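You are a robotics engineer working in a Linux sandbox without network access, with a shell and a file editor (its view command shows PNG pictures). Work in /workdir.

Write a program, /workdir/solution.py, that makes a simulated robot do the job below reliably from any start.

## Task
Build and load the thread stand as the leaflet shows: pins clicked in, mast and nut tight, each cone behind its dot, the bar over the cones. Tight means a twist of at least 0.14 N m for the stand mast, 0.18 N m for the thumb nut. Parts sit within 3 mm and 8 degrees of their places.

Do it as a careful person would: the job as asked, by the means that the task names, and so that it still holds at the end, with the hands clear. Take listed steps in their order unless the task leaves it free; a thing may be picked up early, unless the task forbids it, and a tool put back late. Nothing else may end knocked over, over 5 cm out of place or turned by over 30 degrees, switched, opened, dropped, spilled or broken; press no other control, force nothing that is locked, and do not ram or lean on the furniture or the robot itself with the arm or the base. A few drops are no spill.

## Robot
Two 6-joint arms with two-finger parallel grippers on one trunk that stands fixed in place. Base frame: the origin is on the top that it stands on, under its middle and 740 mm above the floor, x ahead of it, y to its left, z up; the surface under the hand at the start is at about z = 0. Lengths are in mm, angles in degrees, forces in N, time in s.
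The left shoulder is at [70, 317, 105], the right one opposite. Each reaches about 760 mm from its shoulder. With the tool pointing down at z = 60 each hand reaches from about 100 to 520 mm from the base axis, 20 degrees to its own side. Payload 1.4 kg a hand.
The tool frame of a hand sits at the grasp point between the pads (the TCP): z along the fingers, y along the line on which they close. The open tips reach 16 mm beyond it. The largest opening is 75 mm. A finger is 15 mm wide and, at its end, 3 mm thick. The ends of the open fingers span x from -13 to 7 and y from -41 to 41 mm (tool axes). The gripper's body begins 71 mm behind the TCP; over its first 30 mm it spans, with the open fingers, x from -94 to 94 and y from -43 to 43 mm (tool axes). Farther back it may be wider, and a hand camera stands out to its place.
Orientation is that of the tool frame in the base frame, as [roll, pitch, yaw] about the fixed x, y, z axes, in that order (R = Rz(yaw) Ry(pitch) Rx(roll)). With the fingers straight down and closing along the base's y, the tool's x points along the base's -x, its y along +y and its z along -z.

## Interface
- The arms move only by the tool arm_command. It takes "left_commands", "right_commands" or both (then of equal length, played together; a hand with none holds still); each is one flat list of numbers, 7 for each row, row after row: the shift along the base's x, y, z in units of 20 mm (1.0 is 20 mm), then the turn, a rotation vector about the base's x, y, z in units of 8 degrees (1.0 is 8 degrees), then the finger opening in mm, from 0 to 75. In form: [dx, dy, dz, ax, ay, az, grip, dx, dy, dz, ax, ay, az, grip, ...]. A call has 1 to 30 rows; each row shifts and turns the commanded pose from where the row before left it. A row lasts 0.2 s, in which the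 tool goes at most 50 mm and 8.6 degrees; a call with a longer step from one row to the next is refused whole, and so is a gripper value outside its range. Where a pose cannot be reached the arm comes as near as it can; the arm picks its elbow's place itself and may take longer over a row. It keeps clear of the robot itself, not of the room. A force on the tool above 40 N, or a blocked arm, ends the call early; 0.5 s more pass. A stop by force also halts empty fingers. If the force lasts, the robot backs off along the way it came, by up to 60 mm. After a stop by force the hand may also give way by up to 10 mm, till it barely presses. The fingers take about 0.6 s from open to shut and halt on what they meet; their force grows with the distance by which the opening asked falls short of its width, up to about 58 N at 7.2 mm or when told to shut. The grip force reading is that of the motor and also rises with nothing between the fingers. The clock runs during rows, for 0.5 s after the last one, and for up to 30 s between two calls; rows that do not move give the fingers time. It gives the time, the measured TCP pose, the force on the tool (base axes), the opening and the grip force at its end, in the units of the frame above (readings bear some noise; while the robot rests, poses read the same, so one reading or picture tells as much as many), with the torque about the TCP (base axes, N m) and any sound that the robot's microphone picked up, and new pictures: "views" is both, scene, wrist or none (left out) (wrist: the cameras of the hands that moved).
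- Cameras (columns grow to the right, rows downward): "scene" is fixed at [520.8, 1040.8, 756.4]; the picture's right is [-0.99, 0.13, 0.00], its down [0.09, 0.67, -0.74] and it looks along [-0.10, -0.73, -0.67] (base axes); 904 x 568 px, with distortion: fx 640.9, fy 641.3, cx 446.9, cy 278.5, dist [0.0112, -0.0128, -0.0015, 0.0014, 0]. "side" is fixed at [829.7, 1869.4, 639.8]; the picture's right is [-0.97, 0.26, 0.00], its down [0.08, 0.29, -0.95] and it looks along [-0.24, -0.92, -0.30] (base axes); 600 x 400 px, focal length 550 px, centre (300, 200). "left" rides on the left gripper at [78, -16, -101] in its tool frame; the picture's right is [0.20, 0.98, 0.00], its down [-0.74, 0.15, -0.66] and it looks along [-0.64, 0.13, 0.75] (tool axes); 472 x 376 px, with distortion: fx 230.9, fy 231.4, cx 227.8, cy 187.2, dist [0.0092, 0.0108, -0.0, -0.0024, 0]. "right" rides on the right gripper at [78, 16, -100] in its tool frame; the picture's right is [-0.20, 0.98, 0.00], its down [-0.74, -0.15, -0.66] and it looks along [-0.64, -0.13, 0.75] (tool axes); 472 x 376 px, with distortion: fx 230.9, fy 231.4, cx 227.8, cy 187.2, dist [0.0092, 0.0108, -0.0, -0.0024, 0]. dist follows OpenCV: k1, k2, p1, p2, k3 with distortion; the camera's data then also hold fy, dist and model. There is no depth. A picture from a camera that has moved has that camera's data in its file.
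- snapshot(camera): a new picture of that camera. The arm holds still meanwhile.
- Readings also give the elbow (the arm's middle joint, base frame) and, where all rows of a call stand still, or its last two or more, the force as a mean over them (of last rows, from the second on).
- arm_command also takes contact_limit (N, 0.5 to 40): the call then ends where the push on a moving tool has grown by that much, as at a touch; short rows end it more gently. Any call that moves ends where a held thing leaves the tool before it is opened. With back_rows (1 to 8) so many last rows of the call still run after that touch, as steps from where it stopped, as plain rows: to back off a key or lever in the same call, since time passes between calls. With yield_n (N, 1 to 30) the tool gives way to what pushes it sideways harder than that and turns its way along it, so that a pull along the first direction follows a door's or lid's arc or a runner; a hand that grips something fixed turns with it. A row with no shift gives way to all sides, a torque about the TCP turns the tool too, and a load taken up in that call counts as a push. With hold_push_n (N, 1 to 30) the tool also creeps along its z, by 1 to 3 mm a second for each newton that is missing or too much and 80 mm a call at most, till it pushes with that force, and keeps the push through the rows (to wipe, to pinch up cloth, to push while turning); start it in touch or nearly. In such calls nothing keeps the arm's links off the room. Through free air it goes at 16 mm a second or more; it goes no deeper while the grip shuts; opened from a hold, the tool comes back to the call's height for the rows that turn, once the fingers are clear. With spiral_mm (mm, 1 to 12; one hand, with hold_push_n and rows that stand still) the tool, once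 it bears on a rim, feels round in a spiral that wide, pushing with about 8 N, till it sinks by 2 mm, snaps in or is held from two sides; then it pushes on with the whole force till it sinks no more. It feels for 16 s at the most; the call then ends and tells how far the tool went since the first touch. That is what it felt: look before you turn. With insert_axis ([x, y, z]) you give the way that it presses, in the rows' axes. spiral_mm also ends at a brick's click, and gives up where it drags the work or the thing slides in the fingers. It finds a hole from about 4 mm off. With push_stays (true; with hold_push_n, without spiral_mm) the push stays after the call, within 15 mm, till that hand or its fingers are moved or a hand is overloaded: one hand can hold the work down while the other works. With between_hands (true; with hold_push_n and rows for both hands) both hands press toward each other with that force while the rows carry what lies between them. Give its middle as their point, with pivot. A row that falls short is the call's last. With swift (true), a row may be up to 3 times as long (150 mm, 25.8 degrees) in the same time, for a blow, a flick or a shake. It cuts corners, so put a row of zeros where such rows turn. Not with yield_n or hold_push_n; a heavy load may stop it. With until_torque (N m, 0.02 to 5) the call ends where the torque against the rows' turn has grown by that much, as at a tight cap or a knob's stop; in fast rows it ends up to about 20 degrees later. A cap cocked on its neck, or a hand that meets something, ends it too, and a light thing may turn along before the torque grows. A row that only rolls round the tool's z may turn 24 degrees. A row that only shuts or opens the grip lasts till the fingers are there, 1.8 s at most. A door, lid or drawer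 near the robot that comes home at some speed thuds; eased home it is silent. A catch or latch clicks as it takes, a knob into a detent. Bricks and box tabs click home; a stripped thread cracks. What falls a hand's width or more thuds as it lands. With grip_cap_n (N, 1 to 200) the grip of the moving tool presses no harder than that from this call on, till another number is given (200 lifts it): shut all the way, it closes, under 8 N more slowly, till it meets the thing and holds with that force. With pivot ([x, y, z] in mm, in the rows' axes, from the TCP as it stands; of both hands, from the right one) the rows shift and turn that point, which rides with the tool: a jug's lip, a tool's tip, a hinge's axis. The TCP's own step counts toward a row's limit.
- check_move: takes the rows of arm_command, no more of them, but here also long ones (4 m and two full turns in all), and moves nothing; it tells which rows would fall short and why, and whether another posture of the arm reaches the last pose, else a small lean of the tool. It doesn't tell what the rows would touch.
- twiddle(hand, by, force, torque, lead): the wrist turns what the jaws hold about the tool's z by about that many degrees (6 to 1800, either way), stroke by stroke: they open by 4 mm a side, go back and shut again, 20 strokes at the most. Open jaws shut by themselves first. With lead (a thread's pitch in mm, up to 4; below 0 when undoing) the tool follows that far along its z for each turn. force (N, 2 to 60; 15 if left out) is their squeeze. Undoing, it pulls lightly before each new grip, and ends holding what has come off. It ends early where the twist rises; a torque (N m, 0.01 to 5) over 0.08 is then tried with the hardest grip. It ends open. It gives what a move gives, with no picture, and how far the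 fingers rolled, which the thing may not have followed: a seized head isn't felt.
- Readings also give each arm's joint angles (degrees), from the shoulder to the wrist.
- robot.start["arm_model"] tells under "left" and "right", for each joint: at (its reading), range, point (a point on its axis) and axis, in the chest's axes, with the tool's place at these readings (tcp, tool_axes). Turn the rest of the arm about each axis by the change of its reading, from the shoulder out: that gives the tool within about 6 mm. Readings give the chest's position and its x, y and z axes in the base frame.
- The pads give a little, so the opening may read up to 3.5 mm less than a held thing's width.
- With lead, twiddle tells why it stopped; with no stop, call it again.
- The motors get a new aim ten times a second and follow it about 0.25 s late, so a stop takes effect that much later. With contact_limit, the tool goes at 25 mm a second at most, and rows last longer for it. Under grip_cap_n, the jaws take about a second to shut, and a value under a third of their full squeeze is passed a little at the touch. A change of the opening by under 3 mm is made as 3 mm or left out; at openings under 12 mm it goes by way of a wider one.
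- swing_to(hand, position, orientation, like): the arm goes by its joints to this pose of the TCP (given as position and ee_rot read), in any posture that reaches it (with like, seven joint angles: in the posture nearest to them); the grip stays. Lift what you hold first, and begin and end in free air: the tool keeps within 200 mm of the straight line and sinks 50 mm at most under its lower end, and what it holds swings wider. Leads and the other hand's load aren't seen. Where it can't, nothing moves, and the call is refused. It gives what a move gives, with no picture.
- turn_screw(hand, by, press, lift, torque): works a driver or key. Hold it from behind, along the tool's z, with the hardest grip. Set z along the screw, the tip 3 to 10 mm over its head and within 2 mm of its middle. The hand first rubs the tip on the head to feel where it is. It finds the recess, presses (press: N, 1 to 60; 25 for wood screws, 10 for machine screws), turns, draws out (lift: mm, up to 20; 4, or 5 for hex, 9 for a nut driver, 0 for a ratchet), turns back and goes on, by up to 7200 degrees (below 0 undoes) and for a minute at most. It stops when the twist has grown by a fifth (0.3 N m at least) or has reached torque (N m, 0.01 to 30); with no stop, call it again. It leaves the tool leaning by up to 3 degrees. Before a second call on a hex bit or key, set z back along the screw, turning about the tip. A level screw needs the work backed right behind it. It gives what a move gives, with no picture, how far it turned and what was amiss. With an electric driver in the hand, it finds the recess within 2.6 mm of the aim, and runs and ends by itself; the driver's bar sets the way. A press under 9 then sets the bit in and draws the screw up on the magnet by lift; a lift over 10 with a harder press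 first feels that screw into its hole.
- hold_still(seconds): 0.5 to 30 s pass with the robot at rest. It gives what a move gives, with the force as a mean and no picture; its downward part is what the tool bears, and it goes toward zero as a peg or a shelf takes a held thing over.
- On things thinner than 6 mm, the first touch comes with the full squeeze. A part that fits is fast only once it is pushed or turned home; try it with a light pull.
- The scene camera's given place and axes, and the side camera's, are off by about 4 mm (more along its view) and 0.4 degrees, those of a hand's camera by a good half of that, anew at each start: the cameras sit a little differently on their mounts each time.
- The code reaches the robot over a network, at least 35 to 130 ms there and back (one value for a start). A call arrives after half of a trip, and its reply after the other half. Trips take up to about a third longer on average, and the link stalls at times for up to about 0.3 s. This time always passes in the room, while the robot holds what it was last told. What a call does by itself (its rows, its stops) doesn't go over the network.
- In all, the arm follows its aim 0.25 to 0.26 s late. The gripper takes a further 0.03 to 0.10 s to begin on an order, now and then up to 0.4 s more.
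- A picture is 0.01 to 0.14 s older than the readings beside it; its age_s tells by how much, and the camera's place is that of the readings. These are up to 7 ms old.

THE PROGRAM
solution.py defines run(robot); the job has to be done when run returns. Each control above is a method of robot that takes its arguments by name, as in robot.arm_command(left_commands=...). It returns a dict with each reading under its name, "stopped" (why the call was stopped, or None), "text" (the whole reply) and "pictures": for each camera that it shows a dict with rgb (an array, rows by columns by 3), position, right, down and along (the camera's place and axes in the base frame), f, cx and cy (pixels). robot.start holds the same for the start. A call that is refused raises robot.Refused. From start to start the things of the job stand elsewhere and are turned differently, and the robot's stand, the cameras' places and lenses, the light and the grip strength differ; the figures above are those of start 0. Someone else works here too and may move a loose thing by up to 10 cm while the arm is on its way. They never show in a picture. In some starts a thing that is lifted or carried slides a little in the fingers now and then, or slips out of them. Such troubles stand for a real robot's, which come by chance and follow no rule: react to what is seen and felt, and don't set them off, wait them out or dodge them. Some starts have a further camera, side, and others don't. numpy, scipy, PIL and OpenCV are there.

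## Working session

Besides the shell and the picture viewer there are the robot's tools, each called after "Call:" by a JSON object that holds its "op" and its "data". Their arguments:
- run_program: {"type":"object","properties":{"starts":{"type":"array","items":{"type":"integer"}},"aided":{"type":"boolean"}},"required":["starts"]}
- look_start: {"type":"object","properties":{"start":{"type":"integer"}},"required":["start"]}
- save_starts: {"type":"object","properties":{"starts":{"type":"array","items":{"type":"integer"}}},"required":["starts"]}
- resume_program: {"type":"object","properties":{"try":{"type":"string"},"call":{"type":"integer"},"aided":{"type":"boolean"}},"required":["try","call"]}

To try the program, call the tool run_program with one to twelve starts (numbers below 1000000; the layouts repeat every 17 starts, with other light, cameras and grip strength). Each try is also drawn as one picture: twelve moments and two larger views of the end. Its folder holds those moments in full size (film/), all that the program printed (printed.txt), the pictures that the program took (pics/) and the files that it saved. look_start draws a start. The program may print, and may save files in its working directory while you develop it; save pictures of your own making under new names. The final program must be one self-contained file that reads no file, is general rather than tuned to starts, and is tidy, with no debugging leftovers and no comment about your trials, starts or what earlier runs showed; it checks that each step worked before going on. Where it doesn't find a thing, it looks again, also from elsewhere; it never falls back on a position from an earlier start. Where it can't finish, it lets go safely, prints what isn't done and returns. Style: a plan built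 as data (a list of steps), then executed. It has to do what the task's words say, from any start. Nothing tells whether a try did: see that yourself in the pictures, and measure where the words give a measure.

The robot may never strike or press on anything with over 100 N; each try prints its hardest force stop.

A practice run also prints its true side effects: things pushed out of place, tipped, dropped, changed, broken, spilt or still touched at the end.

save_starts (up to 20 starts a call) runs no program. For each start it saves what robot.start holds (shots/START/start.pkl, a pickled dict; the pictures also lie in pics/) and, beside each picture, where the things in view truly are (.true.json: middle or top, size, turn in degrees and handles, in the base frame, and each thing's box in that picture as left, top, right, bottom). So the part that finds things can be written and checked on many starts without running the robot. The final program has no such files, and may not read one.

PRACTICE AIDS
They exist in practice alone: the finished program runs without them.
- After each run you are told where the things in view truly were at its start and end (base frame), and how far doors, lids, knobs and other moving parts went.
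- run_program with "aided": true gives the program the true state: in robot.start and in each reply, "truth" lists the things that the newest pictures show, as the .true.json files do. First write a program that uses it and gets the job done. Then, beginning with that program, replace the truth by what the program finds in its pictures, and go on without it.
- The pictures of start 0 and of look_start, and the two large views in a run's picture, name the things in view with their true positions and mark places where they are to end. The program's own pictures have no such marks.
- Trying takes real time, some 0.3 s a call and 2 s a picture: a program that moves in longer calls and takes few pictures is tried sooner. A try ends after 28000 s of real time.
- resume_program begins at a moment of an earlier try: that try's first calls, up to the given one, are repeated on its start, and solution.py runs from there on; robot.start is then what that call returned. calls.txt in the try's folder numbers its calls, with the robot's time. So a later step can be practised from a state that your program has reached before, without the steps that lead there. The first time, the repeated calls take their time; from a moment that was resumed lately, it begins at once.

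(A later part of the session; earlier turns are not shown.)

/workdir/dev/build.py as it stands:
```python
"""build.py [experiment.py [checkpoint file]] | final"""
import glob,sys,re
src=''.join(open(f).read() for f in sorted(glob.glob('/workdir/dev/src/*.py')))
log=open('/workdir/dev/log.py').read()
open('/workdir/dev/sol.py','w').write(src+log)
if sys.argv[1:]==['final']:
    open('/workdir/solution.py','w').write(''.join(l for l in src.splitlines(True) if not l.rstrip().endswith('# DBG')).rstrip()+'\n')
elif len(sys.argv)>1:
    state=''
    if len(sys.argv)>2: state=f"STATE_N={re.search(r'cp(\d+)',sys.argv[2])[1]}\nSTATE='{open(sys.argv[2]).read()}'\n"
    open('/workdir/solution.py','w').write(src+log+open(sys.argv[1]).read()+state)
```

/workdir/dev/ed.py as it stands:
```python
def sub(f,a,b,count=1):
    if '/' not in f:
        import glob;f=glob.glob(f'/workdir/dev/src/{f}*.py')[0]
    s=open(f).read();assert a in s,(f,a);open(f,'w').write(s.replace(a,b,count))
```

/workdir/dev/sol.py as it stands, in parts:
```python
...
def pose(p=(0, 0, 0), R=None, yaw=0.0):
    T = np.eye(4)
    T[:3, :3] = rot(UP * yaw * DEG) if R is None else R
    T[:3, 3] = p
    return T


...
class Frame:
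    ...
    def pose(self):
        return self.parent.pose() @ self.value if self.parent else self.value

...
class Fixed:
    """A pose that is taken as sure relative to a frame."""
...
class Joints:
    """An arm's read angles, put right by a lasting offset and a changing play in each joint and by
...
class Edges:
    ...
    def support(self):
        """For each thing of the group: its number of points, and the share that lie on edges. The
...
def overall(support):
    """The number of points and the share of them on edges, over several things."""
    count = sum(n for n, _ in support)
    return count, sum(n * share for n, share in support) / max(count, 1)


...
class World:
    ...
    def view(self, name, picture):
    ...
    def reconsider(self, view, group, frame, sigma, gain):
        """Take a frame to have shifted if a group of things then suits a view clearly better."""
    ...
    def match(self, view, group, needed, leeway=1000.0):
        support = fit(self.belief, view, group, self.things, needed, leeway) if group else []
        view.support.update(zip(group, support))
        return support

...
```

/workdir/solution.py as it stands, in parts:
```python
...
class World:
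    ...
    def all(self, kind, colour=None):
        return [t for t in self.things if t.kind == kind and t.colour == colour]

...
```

```bash
cd /workdir && python3 - <<'E'
import sys;sys.path.insert(0,'dev')
from ed import sub
sub('50','''        group = [t for t in self.things if t.kind not in ("easel", "leaflet")
                 and t is not self.lost and t not in view.support]
        count, share = overall(self.match(view, group, 0.4))
        if arm:
            if count >= 80 and share < 0.4:
                self.reconsider(view, group, arm.joints, 3 * np.tile(Joints.PLAY, 2), 0.2)
            view.camera = Fixed(self.table, view.pose())
''','''        group = [t for t in self.things if t.plainness and t is not self.lost and t not in view.support]
        count, share = overall(self.match(view, group, 0.4))
        if arm:
            if count >= 80 and share < 0.4:
                self.reconsider(view, group, arm.joints, 3 * np.tile(Joints.PLAY, 2), 0.2)
            view.camera = Fixed(self.table, view.pose())
        for thing, (count, share) in view.support.items():
            if thing.kind == "leaflet" and count >= 40 and share < 0.5:
                thing.plainness = 0
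''')
sub('30','''        self.plainness = 1.0  # lowered when the thing has proved hard to make out
''','''        self.plainness = float(kind != "easel")  # lowered when it has proved hard to make out
''')
E
grep -h -o "lea[0-9]*/[0-9.]*" runs/025_start{0,36,37,40,45,46,48,49,50,51}/notes.txt | awk -F'[a/]' '$2>=40{h[$3]++} END{for(k in h) print k,h[k]}' | sort -n | tr '\n' ';'; grep -H -E "lea([4-9][0-9]|[0-9]{3})/0\.[0-5]" runs/025_start{0,36,37,40,45,46,48,49,50,51}/notes.txt | cut -c1-130 | head -20
```

```text
0.1 2;0.2 4;0.3 2;0.4 2;0.5 6;0.6 54;0.7 96;0.8 98;0.9 310;1.0 1137;runs/025_start0/notes.txt:#331 t518 look left pla50/0.5 lea50/0.5 pin24/0.9 hol17/0.1 hol64/0.8 con28/0.8 con93/0.8 con39/0.9 con3
runs/025_start0/notes.txt:#373 t565 look right pla121/0.9 lea106/0.5 rac189/0.7 pin22/0.8 hol26/0.7 con64/1.0 con66/1.0 nut26/0.9 
runs/025_start0/notes.txt:#375 t567 look right pla106/0.8 lea47/0.1 rac173/0.7 hol24/0.6 con47/0.8 con115/0.9 nut26/0.6
runs/025_start0/notes.txt:#405 t607 look left pla16/0.6 lea50/0.5 pin29/0.9 hol40/0.9 con116/1.0
runs/025_start37/notes.txt:#384 t554 look left pla97/0.8 lea92/0.5 mas59/0.9 pin26/0.7 pin22/0.9 pin33/0.9 hol16/0.9 hol42/0.9 hol
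runs/025_start37/notes.txt:#708 t1090 look right pla298/0.5 lea42/0.5 mas34/0.9 hol22/0.7 hol32/0.6 hol31/0.5 hol25/0.5 con81/0.5 
runs/025_start49/notes.txt:#406 t605 look left pla99/0.8 lea109/0.5 mas39/0.8 pin23/0.8 pin22/0.7 hol32/1.0 hol39/1.0 con46/0.9 co
runs/025_start49/notes.txt:#411 t611 look left pla172/0.8 lea63/0.2 mas48/0.8 pin19/0.5 pin22/0.8 pin32/0.8 hol34/1.0 hol21/0.9 ho
runs/025_start49/notes.txt:#415 t615 look left pla172/0.8 lea62/0.2 mas47/0.8 pin17/0.5 pin22/0.7 pin32/0.8 hol34/1.0 hol21/0.9 ho
runs/025_start49/notes.txt:#419 t619 look left pla166/0.7 lea65/0.2 mas48/0.8 pin21/0.6 pin22/0.7 pin31/0.9 hol35/1.0 hol20/0.8 ho
runs/025_start49/notes.txt:#423 t622 look left pla168/0.8 lea64/0.3 mas48/0.8 pin19/0.6 pin22/0.8 pin32/0.8 hol34/1.0 hol20/0.9 ho
runs/025_start49/notes.txt:#481 t695 look right lea45/0.2 con111/0.9 con42/0.9
runs/025_start49/notes.txt:#483 t697 look right lea42/0.4 hol14/0.8 con111/0.8 con46/1.0
runs/025_start49/notes.txt:#737 t1149 look right lea70/0.3 mas16/0.2 con39/0.1 con31/0.3 bar202/0.9 nut54/0.8
runs/025_start51/notes.txt:#367 t553 look right pla118/0.6 lea103/0.4 rac181/0.8 pin22/0.9 hol26/0.5 con65/0.9 con69/1.0 nut26/0.9
runs/025_start51/notes.txt:#369 t555 look right pla106/0.8 lea54/0.1 rac171/0.6 hol23/0.5 con47/0.8 con117/0.9 nut26/0.7
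```

```bash
cd /workdir; wc -l dev/src/*.py; cat dev/src/50_world.py
```

```text
   118 dev/src/00_head.py
   140 dev/src/10_kin.py
   186 dev/src/20_shapes.py
   192 dev/src/30_belief.py
   288 dev/src/40_vision.py
   104 dev/src/45_find.py
   270 dev/src/50_world.py
   293 dev/src/60_move.py
   122 dev/src/65_survey.py
   199 dev/src/70_grasp.py
   194 dev/src/80_hands.py
   136 dev/src/85_fasten.py
   247 dev/src/90_plan.py
  2489 total
# ---------------------------------------------------------------- the robot and its surroundings

LOOSE = [("holder", None)] * 4 + [("cone", c) for c in THREAD_COLOURS] \
    + [("bar", None), ("nut", None), ("cushion", None)]
IN_RACK = [("mast", pose((0, RACK_MAST, RACK_FLOOR)), spread(0.6, 0.1, 0.7))] \
    + [("pin", pose((0, y, RACK_FLOOR)), spread(0.5, 0.1, 1)) for y in RACK_PINS]
LEAFLET_ON_EASEL = pose((-55, 0, 136), rot((0, -60 * DEG, 0)))
SLIDES = (0, 6, 12, 18, 24)  # how far down a thing may have slid in the fingers


class Arm:
    """An arm's read joint angles (q), those it was told (aim), and where its tool truly is."""

    def __init__(self, belief, side, start):
        self.side, self.held, self.grip, self.parked = side, None, OPEN, False
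        self.spin = 0.0  # from which side of the held thing the hand reaches
        self.pinch = 0.0  # how far above its foot the held thing was taken
        self.refuge = None  # the pose in free air from which the hand went to its work
        self.shunned = np.zeros((0, 6))  # postures in which the robot would go no farther
        self.joints = Joints(belief, side)
        self.read(start)
        self.tool = Frame(belief, self.joints, pose(), spread(1, 1, 0.3, 0.3))
        mount = inv(self.joints.pose()) @ camera_pose(start["pictures"][side])
        self.camera = Frame(belief, self.tool, mount, spread(2, 3.5, 0.25, 0.25))
        self.aim = self.q.copy()
        self.lag, self.way, self.doubt = FRICTION_LAG.copy(), np.zeros(6), 1.0

    def angles_in(self, reply):
        R = Rotation.from_euler("xyz", reply[f"{self.side}_ee_rot"], degrees=True).as_matrix()
        q = inverse(self.side, pose(reply[f"{self.side}_position"], R))[0]
        coarse = np.delete(reply[f"{self.side}_joint angles"], 2)
        return q if np.abs(q - coarse).max() < 1.5 else coarse

    def read(self, reply):
        self.q, self.gap = self.angles_in(reply), reply[f"{self.side}_finger_gap"]
        self.force = np.array(reply[f"{self.side}_force"])
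        self.torque = np.array(reply[f"{self.side}_torque"])
        self.joints.update(self.q)

    def angles_for(self, T):
        """The readings at which the tool truly is at these poses."""
        T = inv(self.joints.base.value) @ T @ inv(self.tool.value)
        return inverse(self.side, T) - self.joints.error()

    def tool_at(self, q):
        T = forward(self.side, q + self.joints.error())[0]
        return self.joints.base.value @ T @ self.tool.value

    def give(self, q, push):
        """How far the joints give way when the TCP presses down with a force."""
        T, points, axes = (a[0] for a in forward(self.side, q + self.joints.error()))
        return push * np.cross(T[:3, 3] - points, axes)[:, 2] / 1000 / STIFFNESS

    def learn(self, miss, way, moved):
        """Adapt to the sag and friction that made the joints miss their goal; the more so, the
        farther they have moved."""
        self.doubt += 0.06 + min(moved / 25, 1)
        self.doubt /= self.doubt + 1
        self.aim = self.aim - self.doubt * miss * np.abs(way)
        self.lag = np.clip(self.lag + 0.07 * miss * way, 0.6 * FRICTION_LAG, 1.8 * FRICTION_LAG)

    def balls_at(self, q, hand):
        """The given balls of the hand followed by those of the links, for rows of readings."""
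        T, points, axes = forward(self.side, q + self.joints.error())
        T = self.joints.base.value @ T @ self.tool.value
        points += (carry(self.joints.base.value, points) - points) * np.c_[[0, 0, 0.5, 1, 1, 1]]
        centres = hand[:, :3] @ T[:, :3, :3].transpose(0, 2, 1) + T[:, None, :3, 3]
        radii = np.broadcast_to(hand[:, 3:], (len(T), len(hand), 1))
        return np.concatenate([np.dstack([centres, radii]), link_balls(points, axes, self.side)], 1)

    def balls(self):
        return np.vstack([self.balls_at(self.q, hand_balls(self.side, self.gap))[0],
                          foot_balls(self.side)])

    def distance(self, q, other):
        """How near to the other arm this one is in a posture."""
        mine, theirs = self.balls_at(q, hand_balls(self.side, OPEN))[0], other.balls()
        return (cdist(mine[:, :3], theirs[:, :3]) - mine[:, 3:] - theirs[:, 3]).min()

    def slide(self):
        """How far the held thing has slid down in the fingers."""
        return inv(self.held.value)[2, 3] - self.pinch


class World:
    """Keeps track of the robot and the things from readings and pictures."""

    def __init__(self, robot):
        self.robot, self.belief, self.sounds, start = robot, Belief(), "", robot.start
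        self.arms = {side: Arm(self.belief, side, start) for side in SIGN}
        self.table = Frame(self.belief, None, pose(), spread(12, yaw=0.6))
        self.scene = Frame(self.belief, self.table, camera_pose(start["pictures"]["scene"]),
                           spread(4, 7, 0.4, 0.4))
        self.gains = {name: np.ones(3) for name in start["pictures"]}
        self.things, self.plate, self.rack, self.dots, self.lost = [], None, None, None, None
        for side, arm in self.arms.items():
            view = self.view(side, start["pictures"][side])
            fit(self.belief, view, [Fingers(arm.tool, arm.gap)], [])

    def call(self, control, **arguments):
        try:
            reply = getattr(self.robot, control)(**arguments)
        except self.robot.Refused as refusal:
            raise Trouble(f"the robot refused a call ({refusal})") from refusal
        self.sounds += str(reply.get("heard", ""))
        if "left_position" in reply:
            for arm in self.arms.values():
                arm.read(reply)
        return reply

    def other(self, arm):
        return self.arms["left" if arm.side == "right" else "right"]

    def all(self, kind, colour=None):
        return [t for t in self.things if t.kind == kind and t.colour == colour]

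    def add(self, kind, parent, value, sigma, colour=None):
        self.things.append(Thing(self.belief, kind, parent, value, sigma, colour))
        return self.things[-1]

    def view(self, name, picture):
        arm = self.arms.get(name)
        balls = np.vstack([POLE_BALLS] + [a.balls() for a in self.arms.values() if a is not arm])
        view = View(picture, arm.camera if arm else self.scene, balls)
        if arm:
            view.covered = view.silhouette(carry(arm.tool.pose(), piece)
                                           for piece in hand_outlines(name, arm.gap))
        self.gains[name] = view.balance(self.gains[name])
        return view

    def look(self, name):
        """Take a picture and learn from it; view.support tells how well each thing fitted."""
        view = self.view(name, self.call("snapshot", camera=name)["pictures"][name])
        arm = self.arms.get(name)
        if arm and arm.held:
            self.follow_slide(view, arm)
        for thing in self.things:
            if thing.parent is self.table:
                self.belief.loosen(thing.index, spread(0.1, yaw=0.03))
        group = [t for t in self.things if t.plainness and t is not self.lost and t not in view.support]
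        count, share = overall(self.match(view, group, 0.4))
        if arm:
            if count >= 80 and share < 0.4:
                self.reconsider(view, group, arm.joints, 3 * np.tile(Joints.PLAY, 2), 0.2)
            view.camera = Fixed(self.table, view.pose())
        for thing, (count, share) in view.support.items():
            if thing.kind == "leaflet" and count >= 40 and share < 0.5:
                thing.plainness = 0
        note("look", name, view)  # DBG
        return view

    def follow_slide(self, view, arm):
        """Fit the held thing as it is believed to sit in the hand, and as it would after a slide."""
        thing, saved = arm.held, self.belief.save()
        before = thing.value  # DBG
        (count, share), = self.match(view, [thing], 0.4)
        first = share  # DBG
        best, merit, points = self.belief.save(), max(share, 0.5), count * share + 2.5
        ways = (spread(z=3), 0.06), (spread(2, 3, 3, 3 * bool(thing.shape.slabs)), 0.14)
        for (sigma, handicap), slide in itertools.product(ways, SLIDES):
            if merit + handicap < 1:
                self.belief.restore(saved)
                thing.value = thing.value @ pose((arm.slide() - slide) * UP)
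                self.belief.loosen(thing.index, sigma)
                self.centre_in_hand(arm)
                (count, share), = fit(self.belief, view, [thing], self.things)
                if share - handicap > merit and count * share > points and arm.slide() > -4:
                    best, merit, view.support[thing] = self.belief.save(), share - handicap, (count, share)
        self.belief.restore(best)
        if view.support[thing][1] != first: note("SLID", thing.name, first, view.support[thing][1], arm.slide(), inv(before) @ thing.value)  # DBG

    def reconsider(self, view, group, frame, sigma, gain):
        """Take a frame to have shifted if a group of things then suits a view clearly better."""
        saved, (count, share) = self.belief.save(), overall([view.support[t] for t in group])
        needed, points = max(share + gain, 0.62), count * share + 2.5
        self.belief.loosen(frame.index, sigma)
        support = fit(self.belief, view, group, self.things, needed)
        count, share = overall(support)
        if share >= needed and count * share > points:
            note("RECONSIDERED", type(frame).__name__, needed, share)  # DBG
            view.support.update(zip(group, support))
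        else:
            self.belief.restore(saved)

    def centre_in_hand(self, arm):
        """Learn that the pads hold the thing midway between them and square to them."""
        thing = arm.held
        pinch = carry(inv(thing.value), (0, 0, 0))
        points = [(0, 0, pinch[2] - 40), (0, 0, pinch[2] + 40)]
        if thing.shape.slabs:
            points += [(0, 40, pinch[2])]
        across = thing.value[1, :3]
        slopes = np.zeros((len(points), len(self.belief.cov)))
        slopes[:, thing.index] = [np.r_[across, np.cross(p, across)] for p in points]
        self.belief.observe(slopes, -carry(thing.value, points)[:, 1], 0.4)

    def match(self, view, group, needed, leeway=1000.0):
        support = fit(self.belief, view, group, self.things, needed, leeway) if group else []
        view.support.update(zip(group, support))
        return support

    def trial(self, views, group, needed=0.55, leeway=10.0):
        """Fit a group to views; returns its number of visible outline points and the share of
        them that lie on edges, both counted over the views that show it best."""
        ranked = sorted(views, key=lambda view: -len(Edges(view, group, self.things)))[:3]
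        for view in ranked:
            self.match(view, group, needed, leeway)
        return overall([s for view in ranked for s in Edges(view, group, self.things).support()])

    def best_of(self, views, group, poses, needed=0.62, enough=0.85):
        """Move the first of a group to that one of the poses from which the group fits best."""
        best, kept, saved = needed, None, self.belief.save()
        for T in poses:
            group[0].put(self.table, inv(self.table.pose()) @ T,
                         spread(40, 0.1, 0.03, 8 if lying(T) else 4 * bool(group[0].shape.slabs)))
            count, share = self.trial(views, group, leeway=20 if lying(T) else 10)
            if count >= 25 and share > best:
                best, kept = share, self.belief.save()
            self.belief.restore(saved)
            if best > enough:
                break
        if kept:
            self.belief.restore(kept)
        return kept is not None

    def vacant(self, T, group):
        """Whether a thing could stand at T without cutting into others or the robot's feet."""
        point = carry(T, [(0, 0, 4)])
        feet = np.vstack([POLE_BALLS[:1], *(foot_balls(side)[:1] for side in SIGN)])
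        return (norm(feet[:, :2] - point[:, :2]) > 60).all() and all(
            other.shape.distance(carry(inv(other.pose()), point))[0] > 8
            for other in self.things if other not in group)

    def locate(self, views, thing, within=np.inf):
        """Look for a thing on the table; it keeps its old place if it is not found. One that is
        sought within some distance of that place may have fallen over."""
        group = [thing] + [t for t in self.things if t.rides_on(thing)]
        if thing.kind == "rack":
            known = [thing.pose()] if thing is self.rack else []
            return self.best_of(views, group, known + Search(views, []).racks(), 0.5, 0.65)
        search = Search(views, [t for t in self.things if t not in group])

        def places(kind, count, yaws=(0,)):
            free = [T for T in search.places(kind, thing.colour)
                    if self.vacant(T, group) and norm(T[:2, 3] - thing.at()[:2]) < within]
            return [T @ pose(yaw=yaw) for T in free[:count] for yaw in yaws]

        if thing.kind == "plate":
            return self.best_of(views, group, places("plate", 2, (0, 180)), 0.65, 1)
        if thing.kind in FALLEN and within < np.inf:
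            fallen = [T @ FALLEN[thing.kind] for T in places(f"fallen {thing.kind}", 3, (0, 180))]
            return self.best_of(views, group, places(thing.kind, 3) + fallen, enough=1)
        return self.best_of(views, group, places(thing.kind, 5))

    def discover(self, views, kind, colour=None, riders=()):
        """Add a thing, with those that ride on it, if the views show one."""
        count = len(self.things)
        thing = self.add(kind, self.table, pose((0, 0, -500)), spread(), colour)
        for rider, value, sigma in riders:
            self.add(rider, thing, value, sigma)
        if self.locate(views, thing):
            return thing
        while len(self.things) > count:
            gone = self.things.pop()
            for view in views:
                view.support.pop(gone, None)
            self.belief.drop_last()
        return None
```

```bash
cd /workdir; cat dev/src/90_plan.py; cat dev/src/65_survey.py
```

```text
# ---------------------------------------------------------------- the plan

@dataclass(frozen=True)
class Step:
    """A part and its place on the plate."""
    kind: str
    foot: tuple  # in the plate's frame
    mouth: float  # how far above its place the part meets what guides it there
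    fastening: str = None
    dot: int = None  # the dot whose colour the part has to have

    def __str__(self):
        return f"the {self.kind} at {self.foot[1]:.0f} mm along the row"


PIN_FOOT, FLANGE = 16.0, 4.0
PIN_TOP, BAR_FOOT = PIN_FOOT + PIN_LENGTH, BOSS_TOP + MAST_SHOULDER
PLAN = [
    Step("mast", (ROW_X, 0, BOSS_TOP), STUD_TOP - BOSS_TOP, "screw"),
    *(Step("pin", (ROW_X, y, PIN_FOOT), BOSS_TOP - PIN_FOOT, "click") for y in STATIONS),
    *(Step("holder", (ROW_X, y, BOSS_TOP), PIN_TOP - BOSS_TOP) for y in STATIONS),
    *(Step("cone", (ROW_X, STATIONS[k], BOSS_TOP + FLANGE), PIN_TOP - BOSS_TOP - FLANGE, "centre", k)
      for k in (1, 2, 0, 3)),
    Step("bar", (ROW_X, 0, BAR_FOOT), MAST_LENGTH - MAST_SHOULDER, "swivel"),
    Step("nut", (ROW_X, 0, BAR_FOOT + 10), MAST_LENGTH - MAST_SHOULDER - 10, "screw"),
    Step("cushion", (RING_X, 0, PLATE_TOP), 7.2),
]
ATTEMPTS = 8


class Job(Builder):
    """Carries out the plan."""

    def __init__(self, robot):
        super().__init__(robot)
        self.carry, self.source = None, None  # the carry under way, and where its thing came from
        self.fastened, self.done = set(), set()  # steps before and after their inspection

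    def part_at(self, step):
        """The part that is believed to be at a step's place, if any."""
        return next((t for t in self.things if t.kind == step.kind and t.parent is self.plate
                     and norm(t.value[:2, 3] - step.foot[:2]) < 15), None)

    def seat_reaches(self, step, thing):
        """The reaches for putting a part at its place; a fallen cone is stood on the table first."""
        if thing.kind == "cone" and lying(thing.pose()):
            spots = itertools.islice(free_spots(self, thing, (), pose()), 25)
            return puts(self, thing, grip_for(thing), spots)
        if thing.parent is self.plate:
            yaws = [bearing(thing.value[:3, 0])]
        else:
            yaws = range(0, 180, 15) if step.fastening == "swivel" else [0]
        places = [Fixed(self.plate, self.plate.pose() @ pose(step.foot, yaw=yaw)) for yaw in yaws]
        return puts(self, thing, grip_for(thing), places, step.mouth + HOVER,
                    30 * (step.fastening == "screw"))

    def choose(self, step, later):
        """The carry for a step that leaves the best ones for the later steps of its kind; if none
        is good, the first carry of a relay."""
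        colour = None if step.dot is None else self.dots[step.dot]
        parts = [t for t in self.all(step.kind, colour) if t.parent is not self.plate]
        steps = [step] + [s for s in later if (s.kind, s.dot) == (step.kind, step.dot)]
        parts = [t for t in parts if lying(t.pose())][:1] or parts
        if not parts:
            raise Trouble(f"there is no {step.kind} left")
        seats = [self.seat_reaches(s, parts[0]) for s in steps]
        carries = [[best_carry(part, reach, seat) for seat in seats] for part, reach in
                   ((part, takes(self, part, grip_for(part), part)) for part in parts)]
        order = max(itertools.permutations(carries, min(len(parts), len(steps))),
                    key=lambda rows: sum(np.clip(row[k].merit, -8, 9) for k, row in enumerate(rows)))
        best = order[0][0]
        merit = best.merit
        if merit < 0 and best.thing.parent is self.table:
            merit, best = max((merit + 3, best), relay(self, best.thing, seats[0]),
                              key=lambda entry: entry[0])
        if merit < -25:
            raise Blocked(f"no arm can bring the {step.kind} to its place")
        return best

    def pick_up(self, step, later):
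        self.review()
        self.carry = carry = self.choose(step, later)
        self.source = Fixed(carry.thing.parent, carry.thing.pose())
        note("CARRY", carry.thing.name, carry.merit, carry.take.arm.side, carry.take.lean, carry.take.spin, carry.put.spin, carry.put.place.pose())  # DBG
        self.take(carry.thing, carry.take)

    def give_back(self):
        """Put the held thing where it came from."""
        self.set_down(replace(self.carry.take, place=self.source),
                      (RACK_TOP - RACK_FLOOR) * (self.source.parent is self.rack))

    def take_anew(self, step, thing):
        """Grasp a part that is at its place but not yet fastened there."""
        options = self.seat_reaches(step, thing)
        self.carry = best_carry(thing, options, options)
        reach, self.source = self.carry.take, self.carry.take.place
        if reach.merit < -25:
            raise Trouble(f"no arm can get at the {thing.name}")
        note("ANEW", thing.name, reach.merit, reach.lean, thing.value)  # DBG
        self.grasp(thing, reach)

    def fasten(self, step, reach, thing):
        self.lower(reach)
        if step.kind == "mast" and self.source.parent is not self.plate and self.offset(reach)[2] < 2.2:
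            raise Trouble("the mast has gone down beside its stud")
        if step.fastening == "click":
            self.click(reach)
        if step.fastening == "centre":
            self.centre(reach)
        height = self.offset(reach)[2] if step.fastening == "screw" else 0
        play = 1.2 if step.fastening == "centre" else 0.4
        self.settle_in(reach, height, spread(play, 1.5, 0.5, 3 * bool(thing.shape.slabs)))
        if step.fastening == "screw":
            self.screw(reach, thing, step.foot[2])
        if step.fastening == "click" and "snap" not in self.sounds:
            raise Trouble(f"the {thing.name} did not click")
        self.fastened.add(step)
        self.let_go(reach)

    def inspect(self, step, thing):
        """Make sure by sight that a part sits at its place."""
        view = self.look(self.busy.side)
        for _ in range(3):
            self.reconsider(view, [thing], thing, spread(z=10), 0.12)
            count, share = view.support[thing]
            note("MOUNTED", thing.name, thing.value, count, share)  # DBG
            if count >= 15 and share > 0.55 * thing.plainness:
                break
            view = self.overlook(list(self.arms.values()), thing.at([thing.shape.height * UP]), [1.0])
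        else:
            raise Astray(thing)
        if norm(thing.value[:3, 3] - step.foot) > 2.7:
            self.fastened.discard(step)
            self.sounds = ""
            raise Trouble(f"the {thing.name} does not sit right")

    def perform(self, step, later):
        """Do a step, or what is left of it."""
        while step not in self.fastened or not self.part_at(step):
            self.fastened.discard(step)
            if self.part_at(step):
                self.take_anew(step, self.part_at(step))
            else:
                if not (self.carry and self.carry.put.arm.held):
                    self.pick_up(step, later)
                reach = self.carry.put
                mouth = step.mouth * (reach.place.parent is self.plate)
                if not mouth or reach.grip is not GRIPS[step.kind]:
                    self.set_down(reach, mouth)
                    continue
                self.enter(reach, mouth)
            self.fasten(step, self.carry.put, self.carry.thing)
        self.inspect(step, self.part_at(step))
        if step.fastening == "swivel":
            self.swivel(self.part_at(step))
        self.done.add(step)

    def recover(self, trouble):
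        """Get the hand into free air, and find what has gone astray."""
        note("TROUBLE", trouble)  # DBG
        arm = self.busy
        if isinstance(trouble, Slipped):
            trouble.thing.hand_over(self.table)
            arm.held, self.lost = None, trouble.thing
        self.back_off(arm)
        if isinstance(trouble, Blocked) and arm.held:
            self.give_back()
        if isinstance(trouble, Astray):
            self.lost = self.rack if trouble.thing.parent is self.rack else trouble.thing
        if self.lost:
            thing, before = self.lost, self.lost.at()
            ends = (self.source, self.carry.put.place) if self.carry and self.carry.thing is thing else ()
            self.seek(thing, [place for place in ends if place.parent is not self.table])
            if isinstance(trouble, Astray) and norm(thing.at() - before) < 4:
                trouble.thing.plainness *= 0.6

    def achieve(self, step, later):
        trouble = None
        for _ in range(ATTEMPTS):
            try:
                if trouble:
                    self.recover(trouble)
                return self.perform(step, later)
            except Trouble as new:
                trouble = new
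        raise trouble

    def work_off(self, pending):
        """Do steps in their order; one whose part is hemmed in waits for the others of its kind."""
        postponed = set()
        while pending:
            step = pending.pop(0)
            checkpoint(self)  # DBG
            try:
                self.achieve(step, pending)
            except Blocked:
                peers = sum(other.kind == step.kind for other in pending)
                if not peers or step in postponed or any(arm.held for arm in self.arms.values()):
                    raise
                postponed.add(step)
                pending.insert(peers, step)

    def audit(self, plan):
        """Look the finished stand over; if the nut has dragged the bar along, both are to do again."""
        bar, = self.all("bar")
        self.belief.loosen(bar.index, spread(yaw=5))
        self.look("scene")
        holes = bar.at([(0, y, 0) for y in STATIONS])
        self.overlook(list(self.arms.values()), holes, np.ones(len(holes)))
        note("AUDIT", self.skew(bar))  # DBG
        if abs(self.skew(bar)) > 6:
            self.done -= {step for step in plan if step.kind in ("bar", "nut")}
            self.fastened -= {step for step in plan if step.kind == "nut"}

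    def stand_back(self):
        """Give back what a hand still holds, and draw both hands away."""
        for arm in self.arms.values():
            with contextlib.suppress(Trouble):
                if arm.held:
                    self.back_off(arm)
                    self.give_back()
            with contextlib.suppress(Trouble):
                if arm.held:
                    self.drop_gently(arm)
                if arm.refuge is not None:
                    self.back_off(arm)
                self.make_way(arm, self.other(arm), self.other(arm).q)

    def execute(self, plan):
        try:
            self.survey()
            for _ in range(3):
                self.work_off([step for step in plan if step not in self.done])
                self.audit(plan)
                if self.done == set(plan):
                    break
        except Trouble as trouble:
            note("GIVING UP", trouble)  # DBG
            print(f"Giving up: {trouble}.")
        finally:
            self.stand_back()
            undone = [str(step) for step in plan if step not in self.done]
            print("Not done: " + "; ".join(undone) if undone else "The thread stand is built and loaded.")


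def run(robot):
    Job(robot).execute(PLAN)
# ---------------------------------------------------------------- surveying the table

ABOVE_ALL = 205.0
TABLE_GRID = np.array([(x, y, 0.0) for x in range(60, 800, 40) for y in range(-680, 700, 40)])


class Surveyor(Mover):
    """Finds the things at the start, and again when one is not where it was."""

    def missing(self):
        wanted = [("plate", None), ("rack", None), *LOOSE]
        for thing in self.things:
            if (thing.kind, thing.colour) in wanted:
                wanted.remove((thing.kind, thing.colour))
        return wanted

    def take_stock(self, views):
        """Add all that the views show; big things first, as they hide or resemble small ones."""
        if not self.plate:
            self.plate = self.discover(views, "plate")
            if not self.plate:
                return
            self.add_leaflet(views)
        self.rack = self.rack or self.discover(views, "rack", riders=IN_RACK)
        for kind, colour in dict.fromkeys(self.missing()):
            while (kind, colour) in self.missing() and self.rack and self.discover(views, kind, colour):
                pass
        order, votes = Search(views, []).dots(self.plate.pose())
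        if not self.dots and votes.min() >= 10:
            self.dots, self.plate.shape = order, plate_shape(order)

    def add_leaflet(self, views):
        """The leaflet stands on its easel behind the plate."""
        easel = self.add("easel", self.table, pose(), spread())
        leaflet = self.add("leaflet", easel, LEAFLET_ON_EASEL, spread(1, 1, 0.5, 0.1))
        fits, saved = [], self.belief.save()
        for y in (-55, -115, 5):
            easel.put(self.table, self.plate.value @ pose((250, y, 0)), spread(25, yaw=4))
            count, share = self.trial(views, [leaflet], 0.45, 100)
            fits.append((count * share ** 3, self.belief.save()))
            self.belief.restore(saved)
        self.belief.restore(max(fits, key=lambda entry: entry[0])[1])

    def overlook(self, arms, points, worth, floor=0.0):
        """Look at some points with the hand's camera that can see them best."""
        arm, q = self.vantage(arms, points, worth, floor)
        if arm:
            with contextlib.suppress(Blocked):
                self.travel(arm, q, floor=floor, room=0)
        return self.look((arm or arms[0]).side)

    def open_ground(self):
        """Points of the table within reach, and not behind the plate's back edge."""
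        points = TABLE_GRID[np.any([norm(TABLE_GRID - arm_base(s)) < 740 for s in SIGN], 0)]
        if self.plate:
            points = points[carry(inv(self.plate.pose()), points)[:, 0] < BACK_OF_TABLE - 40]
        for easel in self.all("easel"):
            points = points[easel.shape.distance(carry(inv(easel.pose()), points)) > 10]
        return points

    def survey(self):
        arms = list(self.arms.values())
        views = [self.view("scene", self.robot.start["pictures"]["scene"])]
        for arm in arms:
            self.rise(arm)
        views.append(self.look("scene"))
        self.take_stock(views)
        points = self.open_ground()
        worth = np.exp(-(norm(points - (300, 0, 0)) / 550) ** 2) * (1 - 0.8 * views[-1].shows(points))
        for k in range(14):
            if k < len(arms) and self.plate:
                marks = self.plate.at([(x, y, 10) for x in (-60, 60) for y in (-170, -60, 60, 170)])
                views.append(self.overlook([arms[k]], marks, np.ones(len(marks)), ABOVE_ALL))
            elif self.missing() or not self.dots:
                views.append(self.overlook(arms, points, worth, ABOVE_ALL))
            else:
                return
            worth *= 1 - 0.8 * sight(views[-1].pose(), points)
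            self.take_stock(views)
        if self.missing() or not self.dots:
            raise Trouble(f"could not find: {[kind for kind, _ in self.missing()] or 'the dots'}")

    def review(self):
        """See by the scene's camera whether all stands where it stood, and follow what has moved."""
        view = self.look("scene")
        for thing in self.things:
            count, share = view.support.get(thing, (0, 0))
            if thing.parent is self.table and count >= 15 and share < 0.4:
                before = thing.at()  # DBG
                self.locate([view], thing, 130)
                note("REVIEW", thing.name, count, share, before, thing.at())  # DBG
        return view

    def seek(self, thing, guesses=()):
        """Find a thing that is not where it was, looking from elsewhere if need be. Guesses are
        places off the table's top where it may be."""
        arms = [arm for arm in self.arms.values() if not arm.held]
        self.lost, points = thing, self.open_ground()
        worth = 0.02 + np.exp(-(norm(points[:, :2] - thing.at()[:2]) / 140) ** 2)
        self.call("hold_still", seconds=4)
        close = self.look(self.busy.side)
        for attempt in range(7):
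            views = [self.review(), close]
            if self.recognise(views, thing, guesses) or self.locate(views, thing, 160 + 100 * attempt):
                note("FOUND", thing.name, attempt, thing.pose())  # DBG
                self.lost = None
                return
            close = self.overlook(arms, points, worth, ABOVE_ALL)
            worth *= 1 - 0.7 * sight(close.pose(), points)
        raise Trouble(f"the {thing.name} is nowhere to be found")

    def recognise(self, views, thing, guesses):
        saved = self.belief.save()
        for guess in guesses:
            thing.put(guess.parent, guess.value.copy(), spread(1, 4, 1, 20 * bool(thing.shape.slabs)))
            count, share = self.trial(views, [thing], leeway=60)
            if count >= 25 and share > 0.7:
                return True
            self.belief.restore(saved)
        return False
```

```bash
cd /workdir; python3 - <<'E'
import sys; sys.path.insert(0,'dev')
from ed import sub
sub('50','''        for thing, (count, share) in view.support.items():
            if thing.kind == "leaflet" and count >= 40 and share < 0.5:
                thing.plainness = 0
        note''','''        if not any(t.parent is self.plate and t.kind == "holder" for t in self.things):
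            self.vet_leaflet(view)
        note''')
sub('50','''    def follow_slide(self, view, arm):''','''    def vet_leaflet(self, view):
        """Stop using the leaflet as a landmark if a clear view of it does not bear its place out."""
        for leaflet in self.all("leaflet"):
            count, share = view.support.get(leaflet, (0, 0))
            if count >= 40 and share < 0.5:
                leaflet.plainness = 0

    def follow_slide(self, view, arm):''')
E
python3 dev/build.py; python3 dev/build.py tmp/e12.py; python3 dev/lint.py solution.py; cat tmp/e12.py; wc -l solution.py
```

```text
undefined STATE_N 2536
undefined STATE 2536
import traceback
def run(robot):
    if 'STATE' in globals():
        w,x=restore(robot);w.survey=lambda:None
    else:
        r=Log(robot);w=r.w=Job(r)
    try: w.execute(PLAN)
    except Exception as e:
        note('FAIL',traceback.format_exc());print('FAIL',repr(e))
2552 solution.py
```

```bash
cd /workdir; cat dev/src/80_hands.py dev/src/85_fasten.py
```

```text
# ---------------------------------------------------------------- taking and putting

HOVER = 16.0  # how far above the mouth of its guide a part is brought
SLID = 3.5  # a part that has moved farther in the fingers has lost its place there
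# Where to try next when a part has come down on the rim of its guide: ahead of the hand, which its
# camera judges worst, and to its left.
PROBES = [(0, 0), (-1.5, 0), (1.5, 0), (0, 0), (-3, 0), (3, 0), (0, 1.6), (0, -1.6), (-1.8, 1.6),
          (1.8, -1.6), (1.8, 1.6), (-1.8, -1.6), (-4.5, 0), (4.5, 0)]


class Handler(Surveyor):
    """Takes things, brings them to their places by sight and by touch, and lets them go."""

    def grasp(self, thing, reach):
        arm = reach.arm

        def goal(part=0.0):
            return shifted(reach.tool(thing), part * reach.standoff)

        if not self.other(arm).parked:
            self.make_way(self.other(arm), arm, arm.angles_for(goal(1))[0])
        self.travel(arm, arm.angles_for(goal(1))[0], reach.gap)
        self.expect(arm, thing)
        self.settle(arm, goal(1), 5, 8)
        self.steer(arm, goal(0.35))
        self.expect(arm, thing)
        self.steer(arm, goal())
        self.expect(arm, thing, 0.3)
        self.settle(arm, goal(), 2, 2.2)
        self.close_on(reach, thing, reach.grip.squeeze)
        thing.hand_over(arm.tool)
        arm.held, arm.spin, arm.pinch = thing, reach.spin, inv(thing.value)[2, 3]
        self.belief.loosen(thing.index, spread(1, 0.3, 1, bool(thing.shape.slabs)))
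        self.centre_in_hand(arm)

    def take(self, thing, reach):
        arm = reach.arm
        self.grasp(thing, reach)
        T = arm.tool.pose()
        self.steer(arm, shifted(T, LIFT * UP + reach.grip.drawback * np.cross(UP, T[:3, 1])), push=0)
        arm.doubt += 2
        self.check_hold(arm)
        if arm.slide() > SLID:
            self.steer(arm, shifted(arm.tool.pose(), arm.slide() * UP), push=0)

    def expect(self, arm, thing, needed=0.45):
        """Make sure that the hand's camera shows a thing where it is believed to be."""
        count, share = self.look(arm.side).support.get(thing, (0, 0))
        if count >= 10 and share < needed * thing.plainness:
            raise Astray(thing)

    def close_on(self, reach, thing, squeeze):
        arm = reach.arm
        self.set_grip(arm, 0, grip_cap_n=squeeze)
        note("closed", thing.name, arm.gap, inv(thing.pose()) @ arm.tool.pose())  # DBG
        if not -6 < arm.gap - reach.grip.width < 0.1 * reach.grip.width:
            raise Astray(thing)

    def check_hold(self, arm):
        """Look whether the thing is still in the hand and where, and the plate still in its place."""
        thing = arm.held
        if arm.gap < GRIPS[thing.kind].width - 8:
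            raise Slipped(thing)
        self.belief.loosen(thing.index, spread(z=0.5))
        view = self.look(arm.side)
        note("inhand", inv(thing.value), arm.gap, "%d/%.2f" % view.support.get(thing))  # DBG
        count, share = view.support.get(self.plate, (0, 0))
        if count >= 60 and share < 0.35 * self.plate.plainness:
            raise Astray(self.plate)

    def holding_at(self, reach, height=0.0, aside=(0, 0, 0)):
        """The tool's pose that has the held thing at some height over its place."""
        arm = reach.arm
        T = reach.place.pose() @ pose(aside, yaw=reach.spin - arm.spin)
        return shifted(T, height * UP) @ inv(arm.held.value)

    def offset(self, reach):
        """Where the held thing's foot is, seen from its place, with z up."""
        T = reach.place.pose()
        return carry(inv(pose(T[:3, 3]) if lying(T) else T), reach.arm.held.at())

    def bring(self, reach, height):
        arm = reach.arm
        self.travel(arm, arm.angles_for(self.holding_at(reach, height))[0])
        self.check_hold(arm)

    def second_opinion(self, reach):
        """Let the other cameras see how the held thing stands to its place."""
        arm, thing = reach.arm, reach.arm.held
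        self.belief.loosen(thing.index, spread(3, 2, 2.5))
        self.centre_in_hand(arm)
        self.look("scene")
        points = np.vstack([thing.at(), reach.place.pose()[:3, 3]])
        self.overlook([self.other(arm)], points, np.ones(2))
        self.busy = arm
        self.check_hold(arm)

    def enter(self, reach, mouth):
        """Bring the held thing into the mouth of its guide. If it has slid in the fingers or does
        not go in at the first few tries, it gets a look from the side."""
        arm = reach.arm
        self.bring(reach, mouth + HOVER)
        if arm.slide() < SLID and self.probe(reach, mouth, PROBES[:3]):
            return
        self.steer(arm, self.holding_at(reach, mouth + HOVER))
        self.second_opinion(reach)
        self.bring(reach, mouth + HOVER)
        if not self.probe(reach, mouth, PROBES):
            raise Trouble(f"the {arm.held.name} did not find its way in")

    def probe(self, reach, mouth, spots):
        """Lower the held thing at one spot after the other; returns whether it went in."""
        arm, thing, self.sounds = reach.arm, reach.arm.held, ""
        self.steer(arm, self.holding_at(reach, mouth + 8))
        self.check_hold(arm)
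        for ahead, left in spots:
            aside = ahead * towards(reach.spin) + left * towards(reach.spin + 90)
            for _ in range(4):
                self.alight(arm, self.holding_at(reach, mouth + 4.5, aside))
                if norm((self.offset(reach) - aside)[:2]) < 1.1:
                    break
            before = self.offset(reach)  # DBG
            here, below = arm.angles_for(np.array([self.holding_at(reach, z, aside)
                                                   for z in (self.offset(reach)[2], mouth - 8)]))
            self.proceed(arm, arm.aim + np.outer(np.linspace(0.2, 1, 5), below - here))
            felt = self.offset(reach)  # DBG
            self.check_hold(arm)
            depth = mouth - self.offset(reach)[2]
            R = rot(-UP * reach.spin * DEG)  # DBG
            note("probe", thing.kind, (ahead, left), R @ before - mouth * UP, R @ felt - mouth * UP, R @ self.offset(reach) - mouth * UP, arm.force[2])  # DBG
            if depth > 2.4:
                return True
            if depth < -2:
                thing.value = thing.value @ pose(depth * UP)
            self.steer(arm, self.holding_at(reach, mouth + 7), push=0)
        return False

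    def lower(self, reach):
        """Go on down, in short steps, till the held thing bears on something."""
        height = self.offset(reach)[2]
        for _ in range(12):
            goal = max(height - 12, -2)
            self.steer(reach.arm, self.holding_at(reach, goal), 8, push=0)
            before, height = height, self.offset(reach)[2]
            note("lower", self.offset(reach), reach.arm.force)  # DBG
            if height < 1.5 or height > (before + goal) / 2:
                return

    def settle_in(self, reach, height, sigma):
        """From now on the held thing counts as standing at its place."""
        arm, place = reach.arm, reach.place
        arm.held.put(place.parent, place.value @ pose(height * UP), sigma)
        arm.held, arm.doubt = None, arm.doubt + 2

    def let_go(self, reach):
        arm = reach.arm
        if arm.grip == 0:
            self.relax(arm)
            self.set_grip(arm, reach.grip.loose)
        arm.refuge = shifted(arm.tool.pose(), reach.standoff)
        self.steer(arm, arm.refuge)

    def set_down(self, reach, mouth=0.0):
        """Put the held thing on the table, or into a socket that is so deep."""
        if mouth:
            self.enter(reach, mouth)
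            self.lower(reach)
            self.settle_in(reach, self.offset(reach)[2], spread(0.4, 1.5, 0.5))
        else:
            self.bring(reach, 25)
            self.lower(reach)
            self.settle_in(reach, 0, spread(3, 0.1, 0.03, 2))
        self.let_go(reach)
        self.look(reach.arm.side)

    def drop_gently(self, arm):
        """Lower the held thing till it touches whatever is below, and open the hand."""
        for height in np.arange(arm.held.at()[2], -5, -20.0):
            if self.play(arm, self.line(arm, shifted(arm.tool.pose(), -min(height + 5, 20) * UP)),
                         contact_limit=12):
                break
        arm.held.hand_over(self.table)
        arm.held, arm.refuge = None, None
        self.back_off(arm)

    def back_off(self, arm):
        """Stop pressing, open an empty hand and go back to free air."""
        self.relax(arm)
        if not arm.held and arm.grip < arm.gap - 2:
            self.set_grip(arm, arm.gap + 20)
        with contextlib.suppress(Trouble):
            self.steer(arm, shifted(arm.tool.pose(), 40 * UP) if arm.refuge is None else arm.refuge)


# ---------------------------------------------------------------- fastening

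TIGHT = {"mast": 0.14, "nut": 0.18}  # N m
TWIST_MARGIN = 0.08
# Points on the edges of the shut fingers, from their tip back.
PUSHER = np.array([(0, 0, 17.0)] + [(x, side * y, z) for z, far, y in
                                    ((17, -5, 3), (11, -10.5, 4), (5, -16, 5), (-1, -21.5, 6), (-7, -27, 7))
                                    for x in (5, far) for side in (-1, 1)])


class Builder(Handler):
    """Fastens the parts that are in their places."""

    def arc(self, reach, thing, start, end, lift=0.0, **options):
        """Turn the hand about a thing's axis from one spin to another, lifted on the way."""
        spins = np.linspace(start, end, 2 + int(abs(end - start) / 5))[1:]
        poses = np.array([reach.tool(thing, spin) for spin in spins])
        poses[:-3, 2, 3] += lift
        self.follow(reach.arm, reach.arm.angles_for(poses), **options)

    def stroke_ends(self, reach, thing):
        """The spins between which the hand can turn freely about a thing."""
        space = Space(self, reach.arm, reach.gap, work=(thing, thing.pose()))
        ends = []
        for sense in (1, -1):
            spins = reach.spin + sense * np.arange(0, 61, 5)
            merit = comfort(space, np.array([reach.tool(thing, spin) for spin in spins]))
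            free = np.cumprod(merit[1:] >= min(0, reach.merit - 2)).sum()
            ends.append(spins[max(free, 3)])
        return ends

    def screw(self, reach, thing, seat):
        """Turn a part clockwise, stroke by stroke, till two strokes in a row end against its seat.
        The squeeze is such that the pads slip before the thread comes to harm."""
        arm, grip, spin = reach.arm, reach.grip, reach.spin
        first, last = self.stroke_ends(reach, thing)
        idle, tight, squeeze = [], 0, grip.squeeze
        for stroke in range(45):
            push = 2 * (stroke < 3)
            self.arc(reach, thing, spin, last, pace=16 if tight or push else 28, push=push)
            twist = arm.torque[2] - np.median(idle or [0.1])
            note("stroke", spin, last, twist, arm.torque[2], arm.force, thing.value[:3, 3])  # DBG
            tight = tight + 1 if twist > TIGHT[thing.kind] + TWIST_MARGIN else 0
            if not tight and twist > 0.15:
                squeeze += 5
            if push or twist > 0.1:
                self.relax(arm)
            self.set_grip(arm, grip.loose)
            spin = reach.spin if tight == 2 else min(last + 30, first) if tight else first
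            self.arc(reach, thing, last, spin, 4, pace=38)
            idle.append(-arm.torque[2])
            self.belief.loosen(thing.index, spread(z=0.5))
            self.expect(arm, thing, 0.3)
            if tight == 2:
                if thing.value[2, 3] > seat + 2.5:
                    raise Trouble(f"the {thing.name} binds above its seat")
                return
            self.settle(arm, reach.tool(thing, spin), 2, 1.5)
            self.close_on(reach, thing, squeeze)
        raise Trouble(f"the {thing.name} does not get tight")

    def centre(self, reach):
        """Set a part that has some play down again till it stands in the middle of its place."""
        for allowed in np.linspace(0.9, 2, 8):
            self.check_hold(reach.arm)
            note("centre", self.offset(reach))  # DBG
            if norm(self.offset(reach)[:2]) < allowed:
                return
            self.steer(reach.arm, self.holding_at(reach, 9))
            self.alight(reach.arm, self.holding_at(reach, 4))
            self.lower(reach)

    def skew(self, bar):
        """By how much the bar is turned from the row of the cones."""
        return wrap(bearing((inv(self.plate.pose()) @ bar.pose())[:3, 0]), 180)

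    def shove(self, bar, turn):
        """The arm and the tool's poses with which shut fingers best turn the bar on the mast."""
        best, T = (-99.0, None, None), bar.pose()
        turns = np.linspace(-4 * np.sign(turn), turn, 3 + int(abs(turn) / 5))
        for arm in self.arms.values():
            spaces = [Space(self, arm, 0, alone=True, work=(bar, T @ pose(yaw=turns[k] + 5 * np.sign(turn))))
                      for k in (0, -1)]
            for end, lean in itertools.product((-125, -95, 95, 125), (20, 30, 40)):
                side = np.sign(end * turn)
                poses = []
                for P in (T @ pose(yaw=angle) for angle in turns):
                    tip = carry(P, (side * 11, end, -7))
                    heading = bearing(tip - arm_base(arm.side))
                    tool = tool_pose((0, 0, 0), heading, lean)
                    finger = carry(tool, PUSHER)
                    finger = finger[finger[:, 2] < finger[:, 2].min() + 17]
                    out = side * P[:3, 0]
                    poses.append(shifted(tool, tip - finger[0] - out * ((finger - finger[0]) @ out).min()))
                poses = np.array([shifted(poses[0], 35 * UP), *poses, shifted(poses[-1], 35 * UP)])
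                merit = min(comfort(spaces[0], poses[:2]).min(), comfort(spaces[1], poses[-2:]).min(),
                            ease(arm.angles_for(poses)).min() + 6) + 0.03 * abs(end) \
                    + 4 * (unit(poses[-2, :3, 2] * [1, 1, 0]) @ -out)
                best = max(best, (merit, arm, poses), key=lambda entry: entry[0])
        note("shove", turn, best[0], best[1].side, best[2][1], best[2][-2])  # DBG
        if best[0] < -30:
            raise Trouble("no arm can turn the bar")
        return best[1:]

    def swivel(self, bar):
        """Push the bar round till it lies over the cones."""
        for allowed in np.linspace(1.5, 4, 7):
            self.look("scene")
            skew = self.skew(bar)
            note("skew", skew, bar.value)  # DBG
            if abs(skew) < allowed:
                return
            turn = -skew * (0.92 if abs(skew) > 15 else 1)
            arm, poses = self.shove(bar, turn)
            self.travel(arm, arm.angles_for(poses[0])[0], 0)
            self.look(arm.side)
            self.steer(arm, poses[1])
            self.follow(arm, arm.angles_for(poses[2:-1]), 4)
            bar.value = bar.value @ pose(yaw=turn)
            self.belief.loosen(bar.index, spread(0.2, 0, 0.5, 4))
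            self.steer(arm, poses[-3])
            self.steer(arm, shifted(arm.tool.pose(), 35 * UP))
            self.look(arm.side)
        raise Trouble("the bar does not stay over the cones")

    def click(self, reach):
        """Press a part down harder and harder till it clicks home."""
        arm, rest = reach.arm, reach.arm.aim
        for _ in range(14):
            note("click", arm.force, self.offset(reach))  # DBG
            if ("snap" in self.sounds or arm.force[2] > 33
                    or self.play(arm, arm.aim + np.outer((0.5, 1), arm.give(arm.q, 3)))):
                break
        self.play(arm, rows_along(arm.side, arm.aim, [rest], 20))
```

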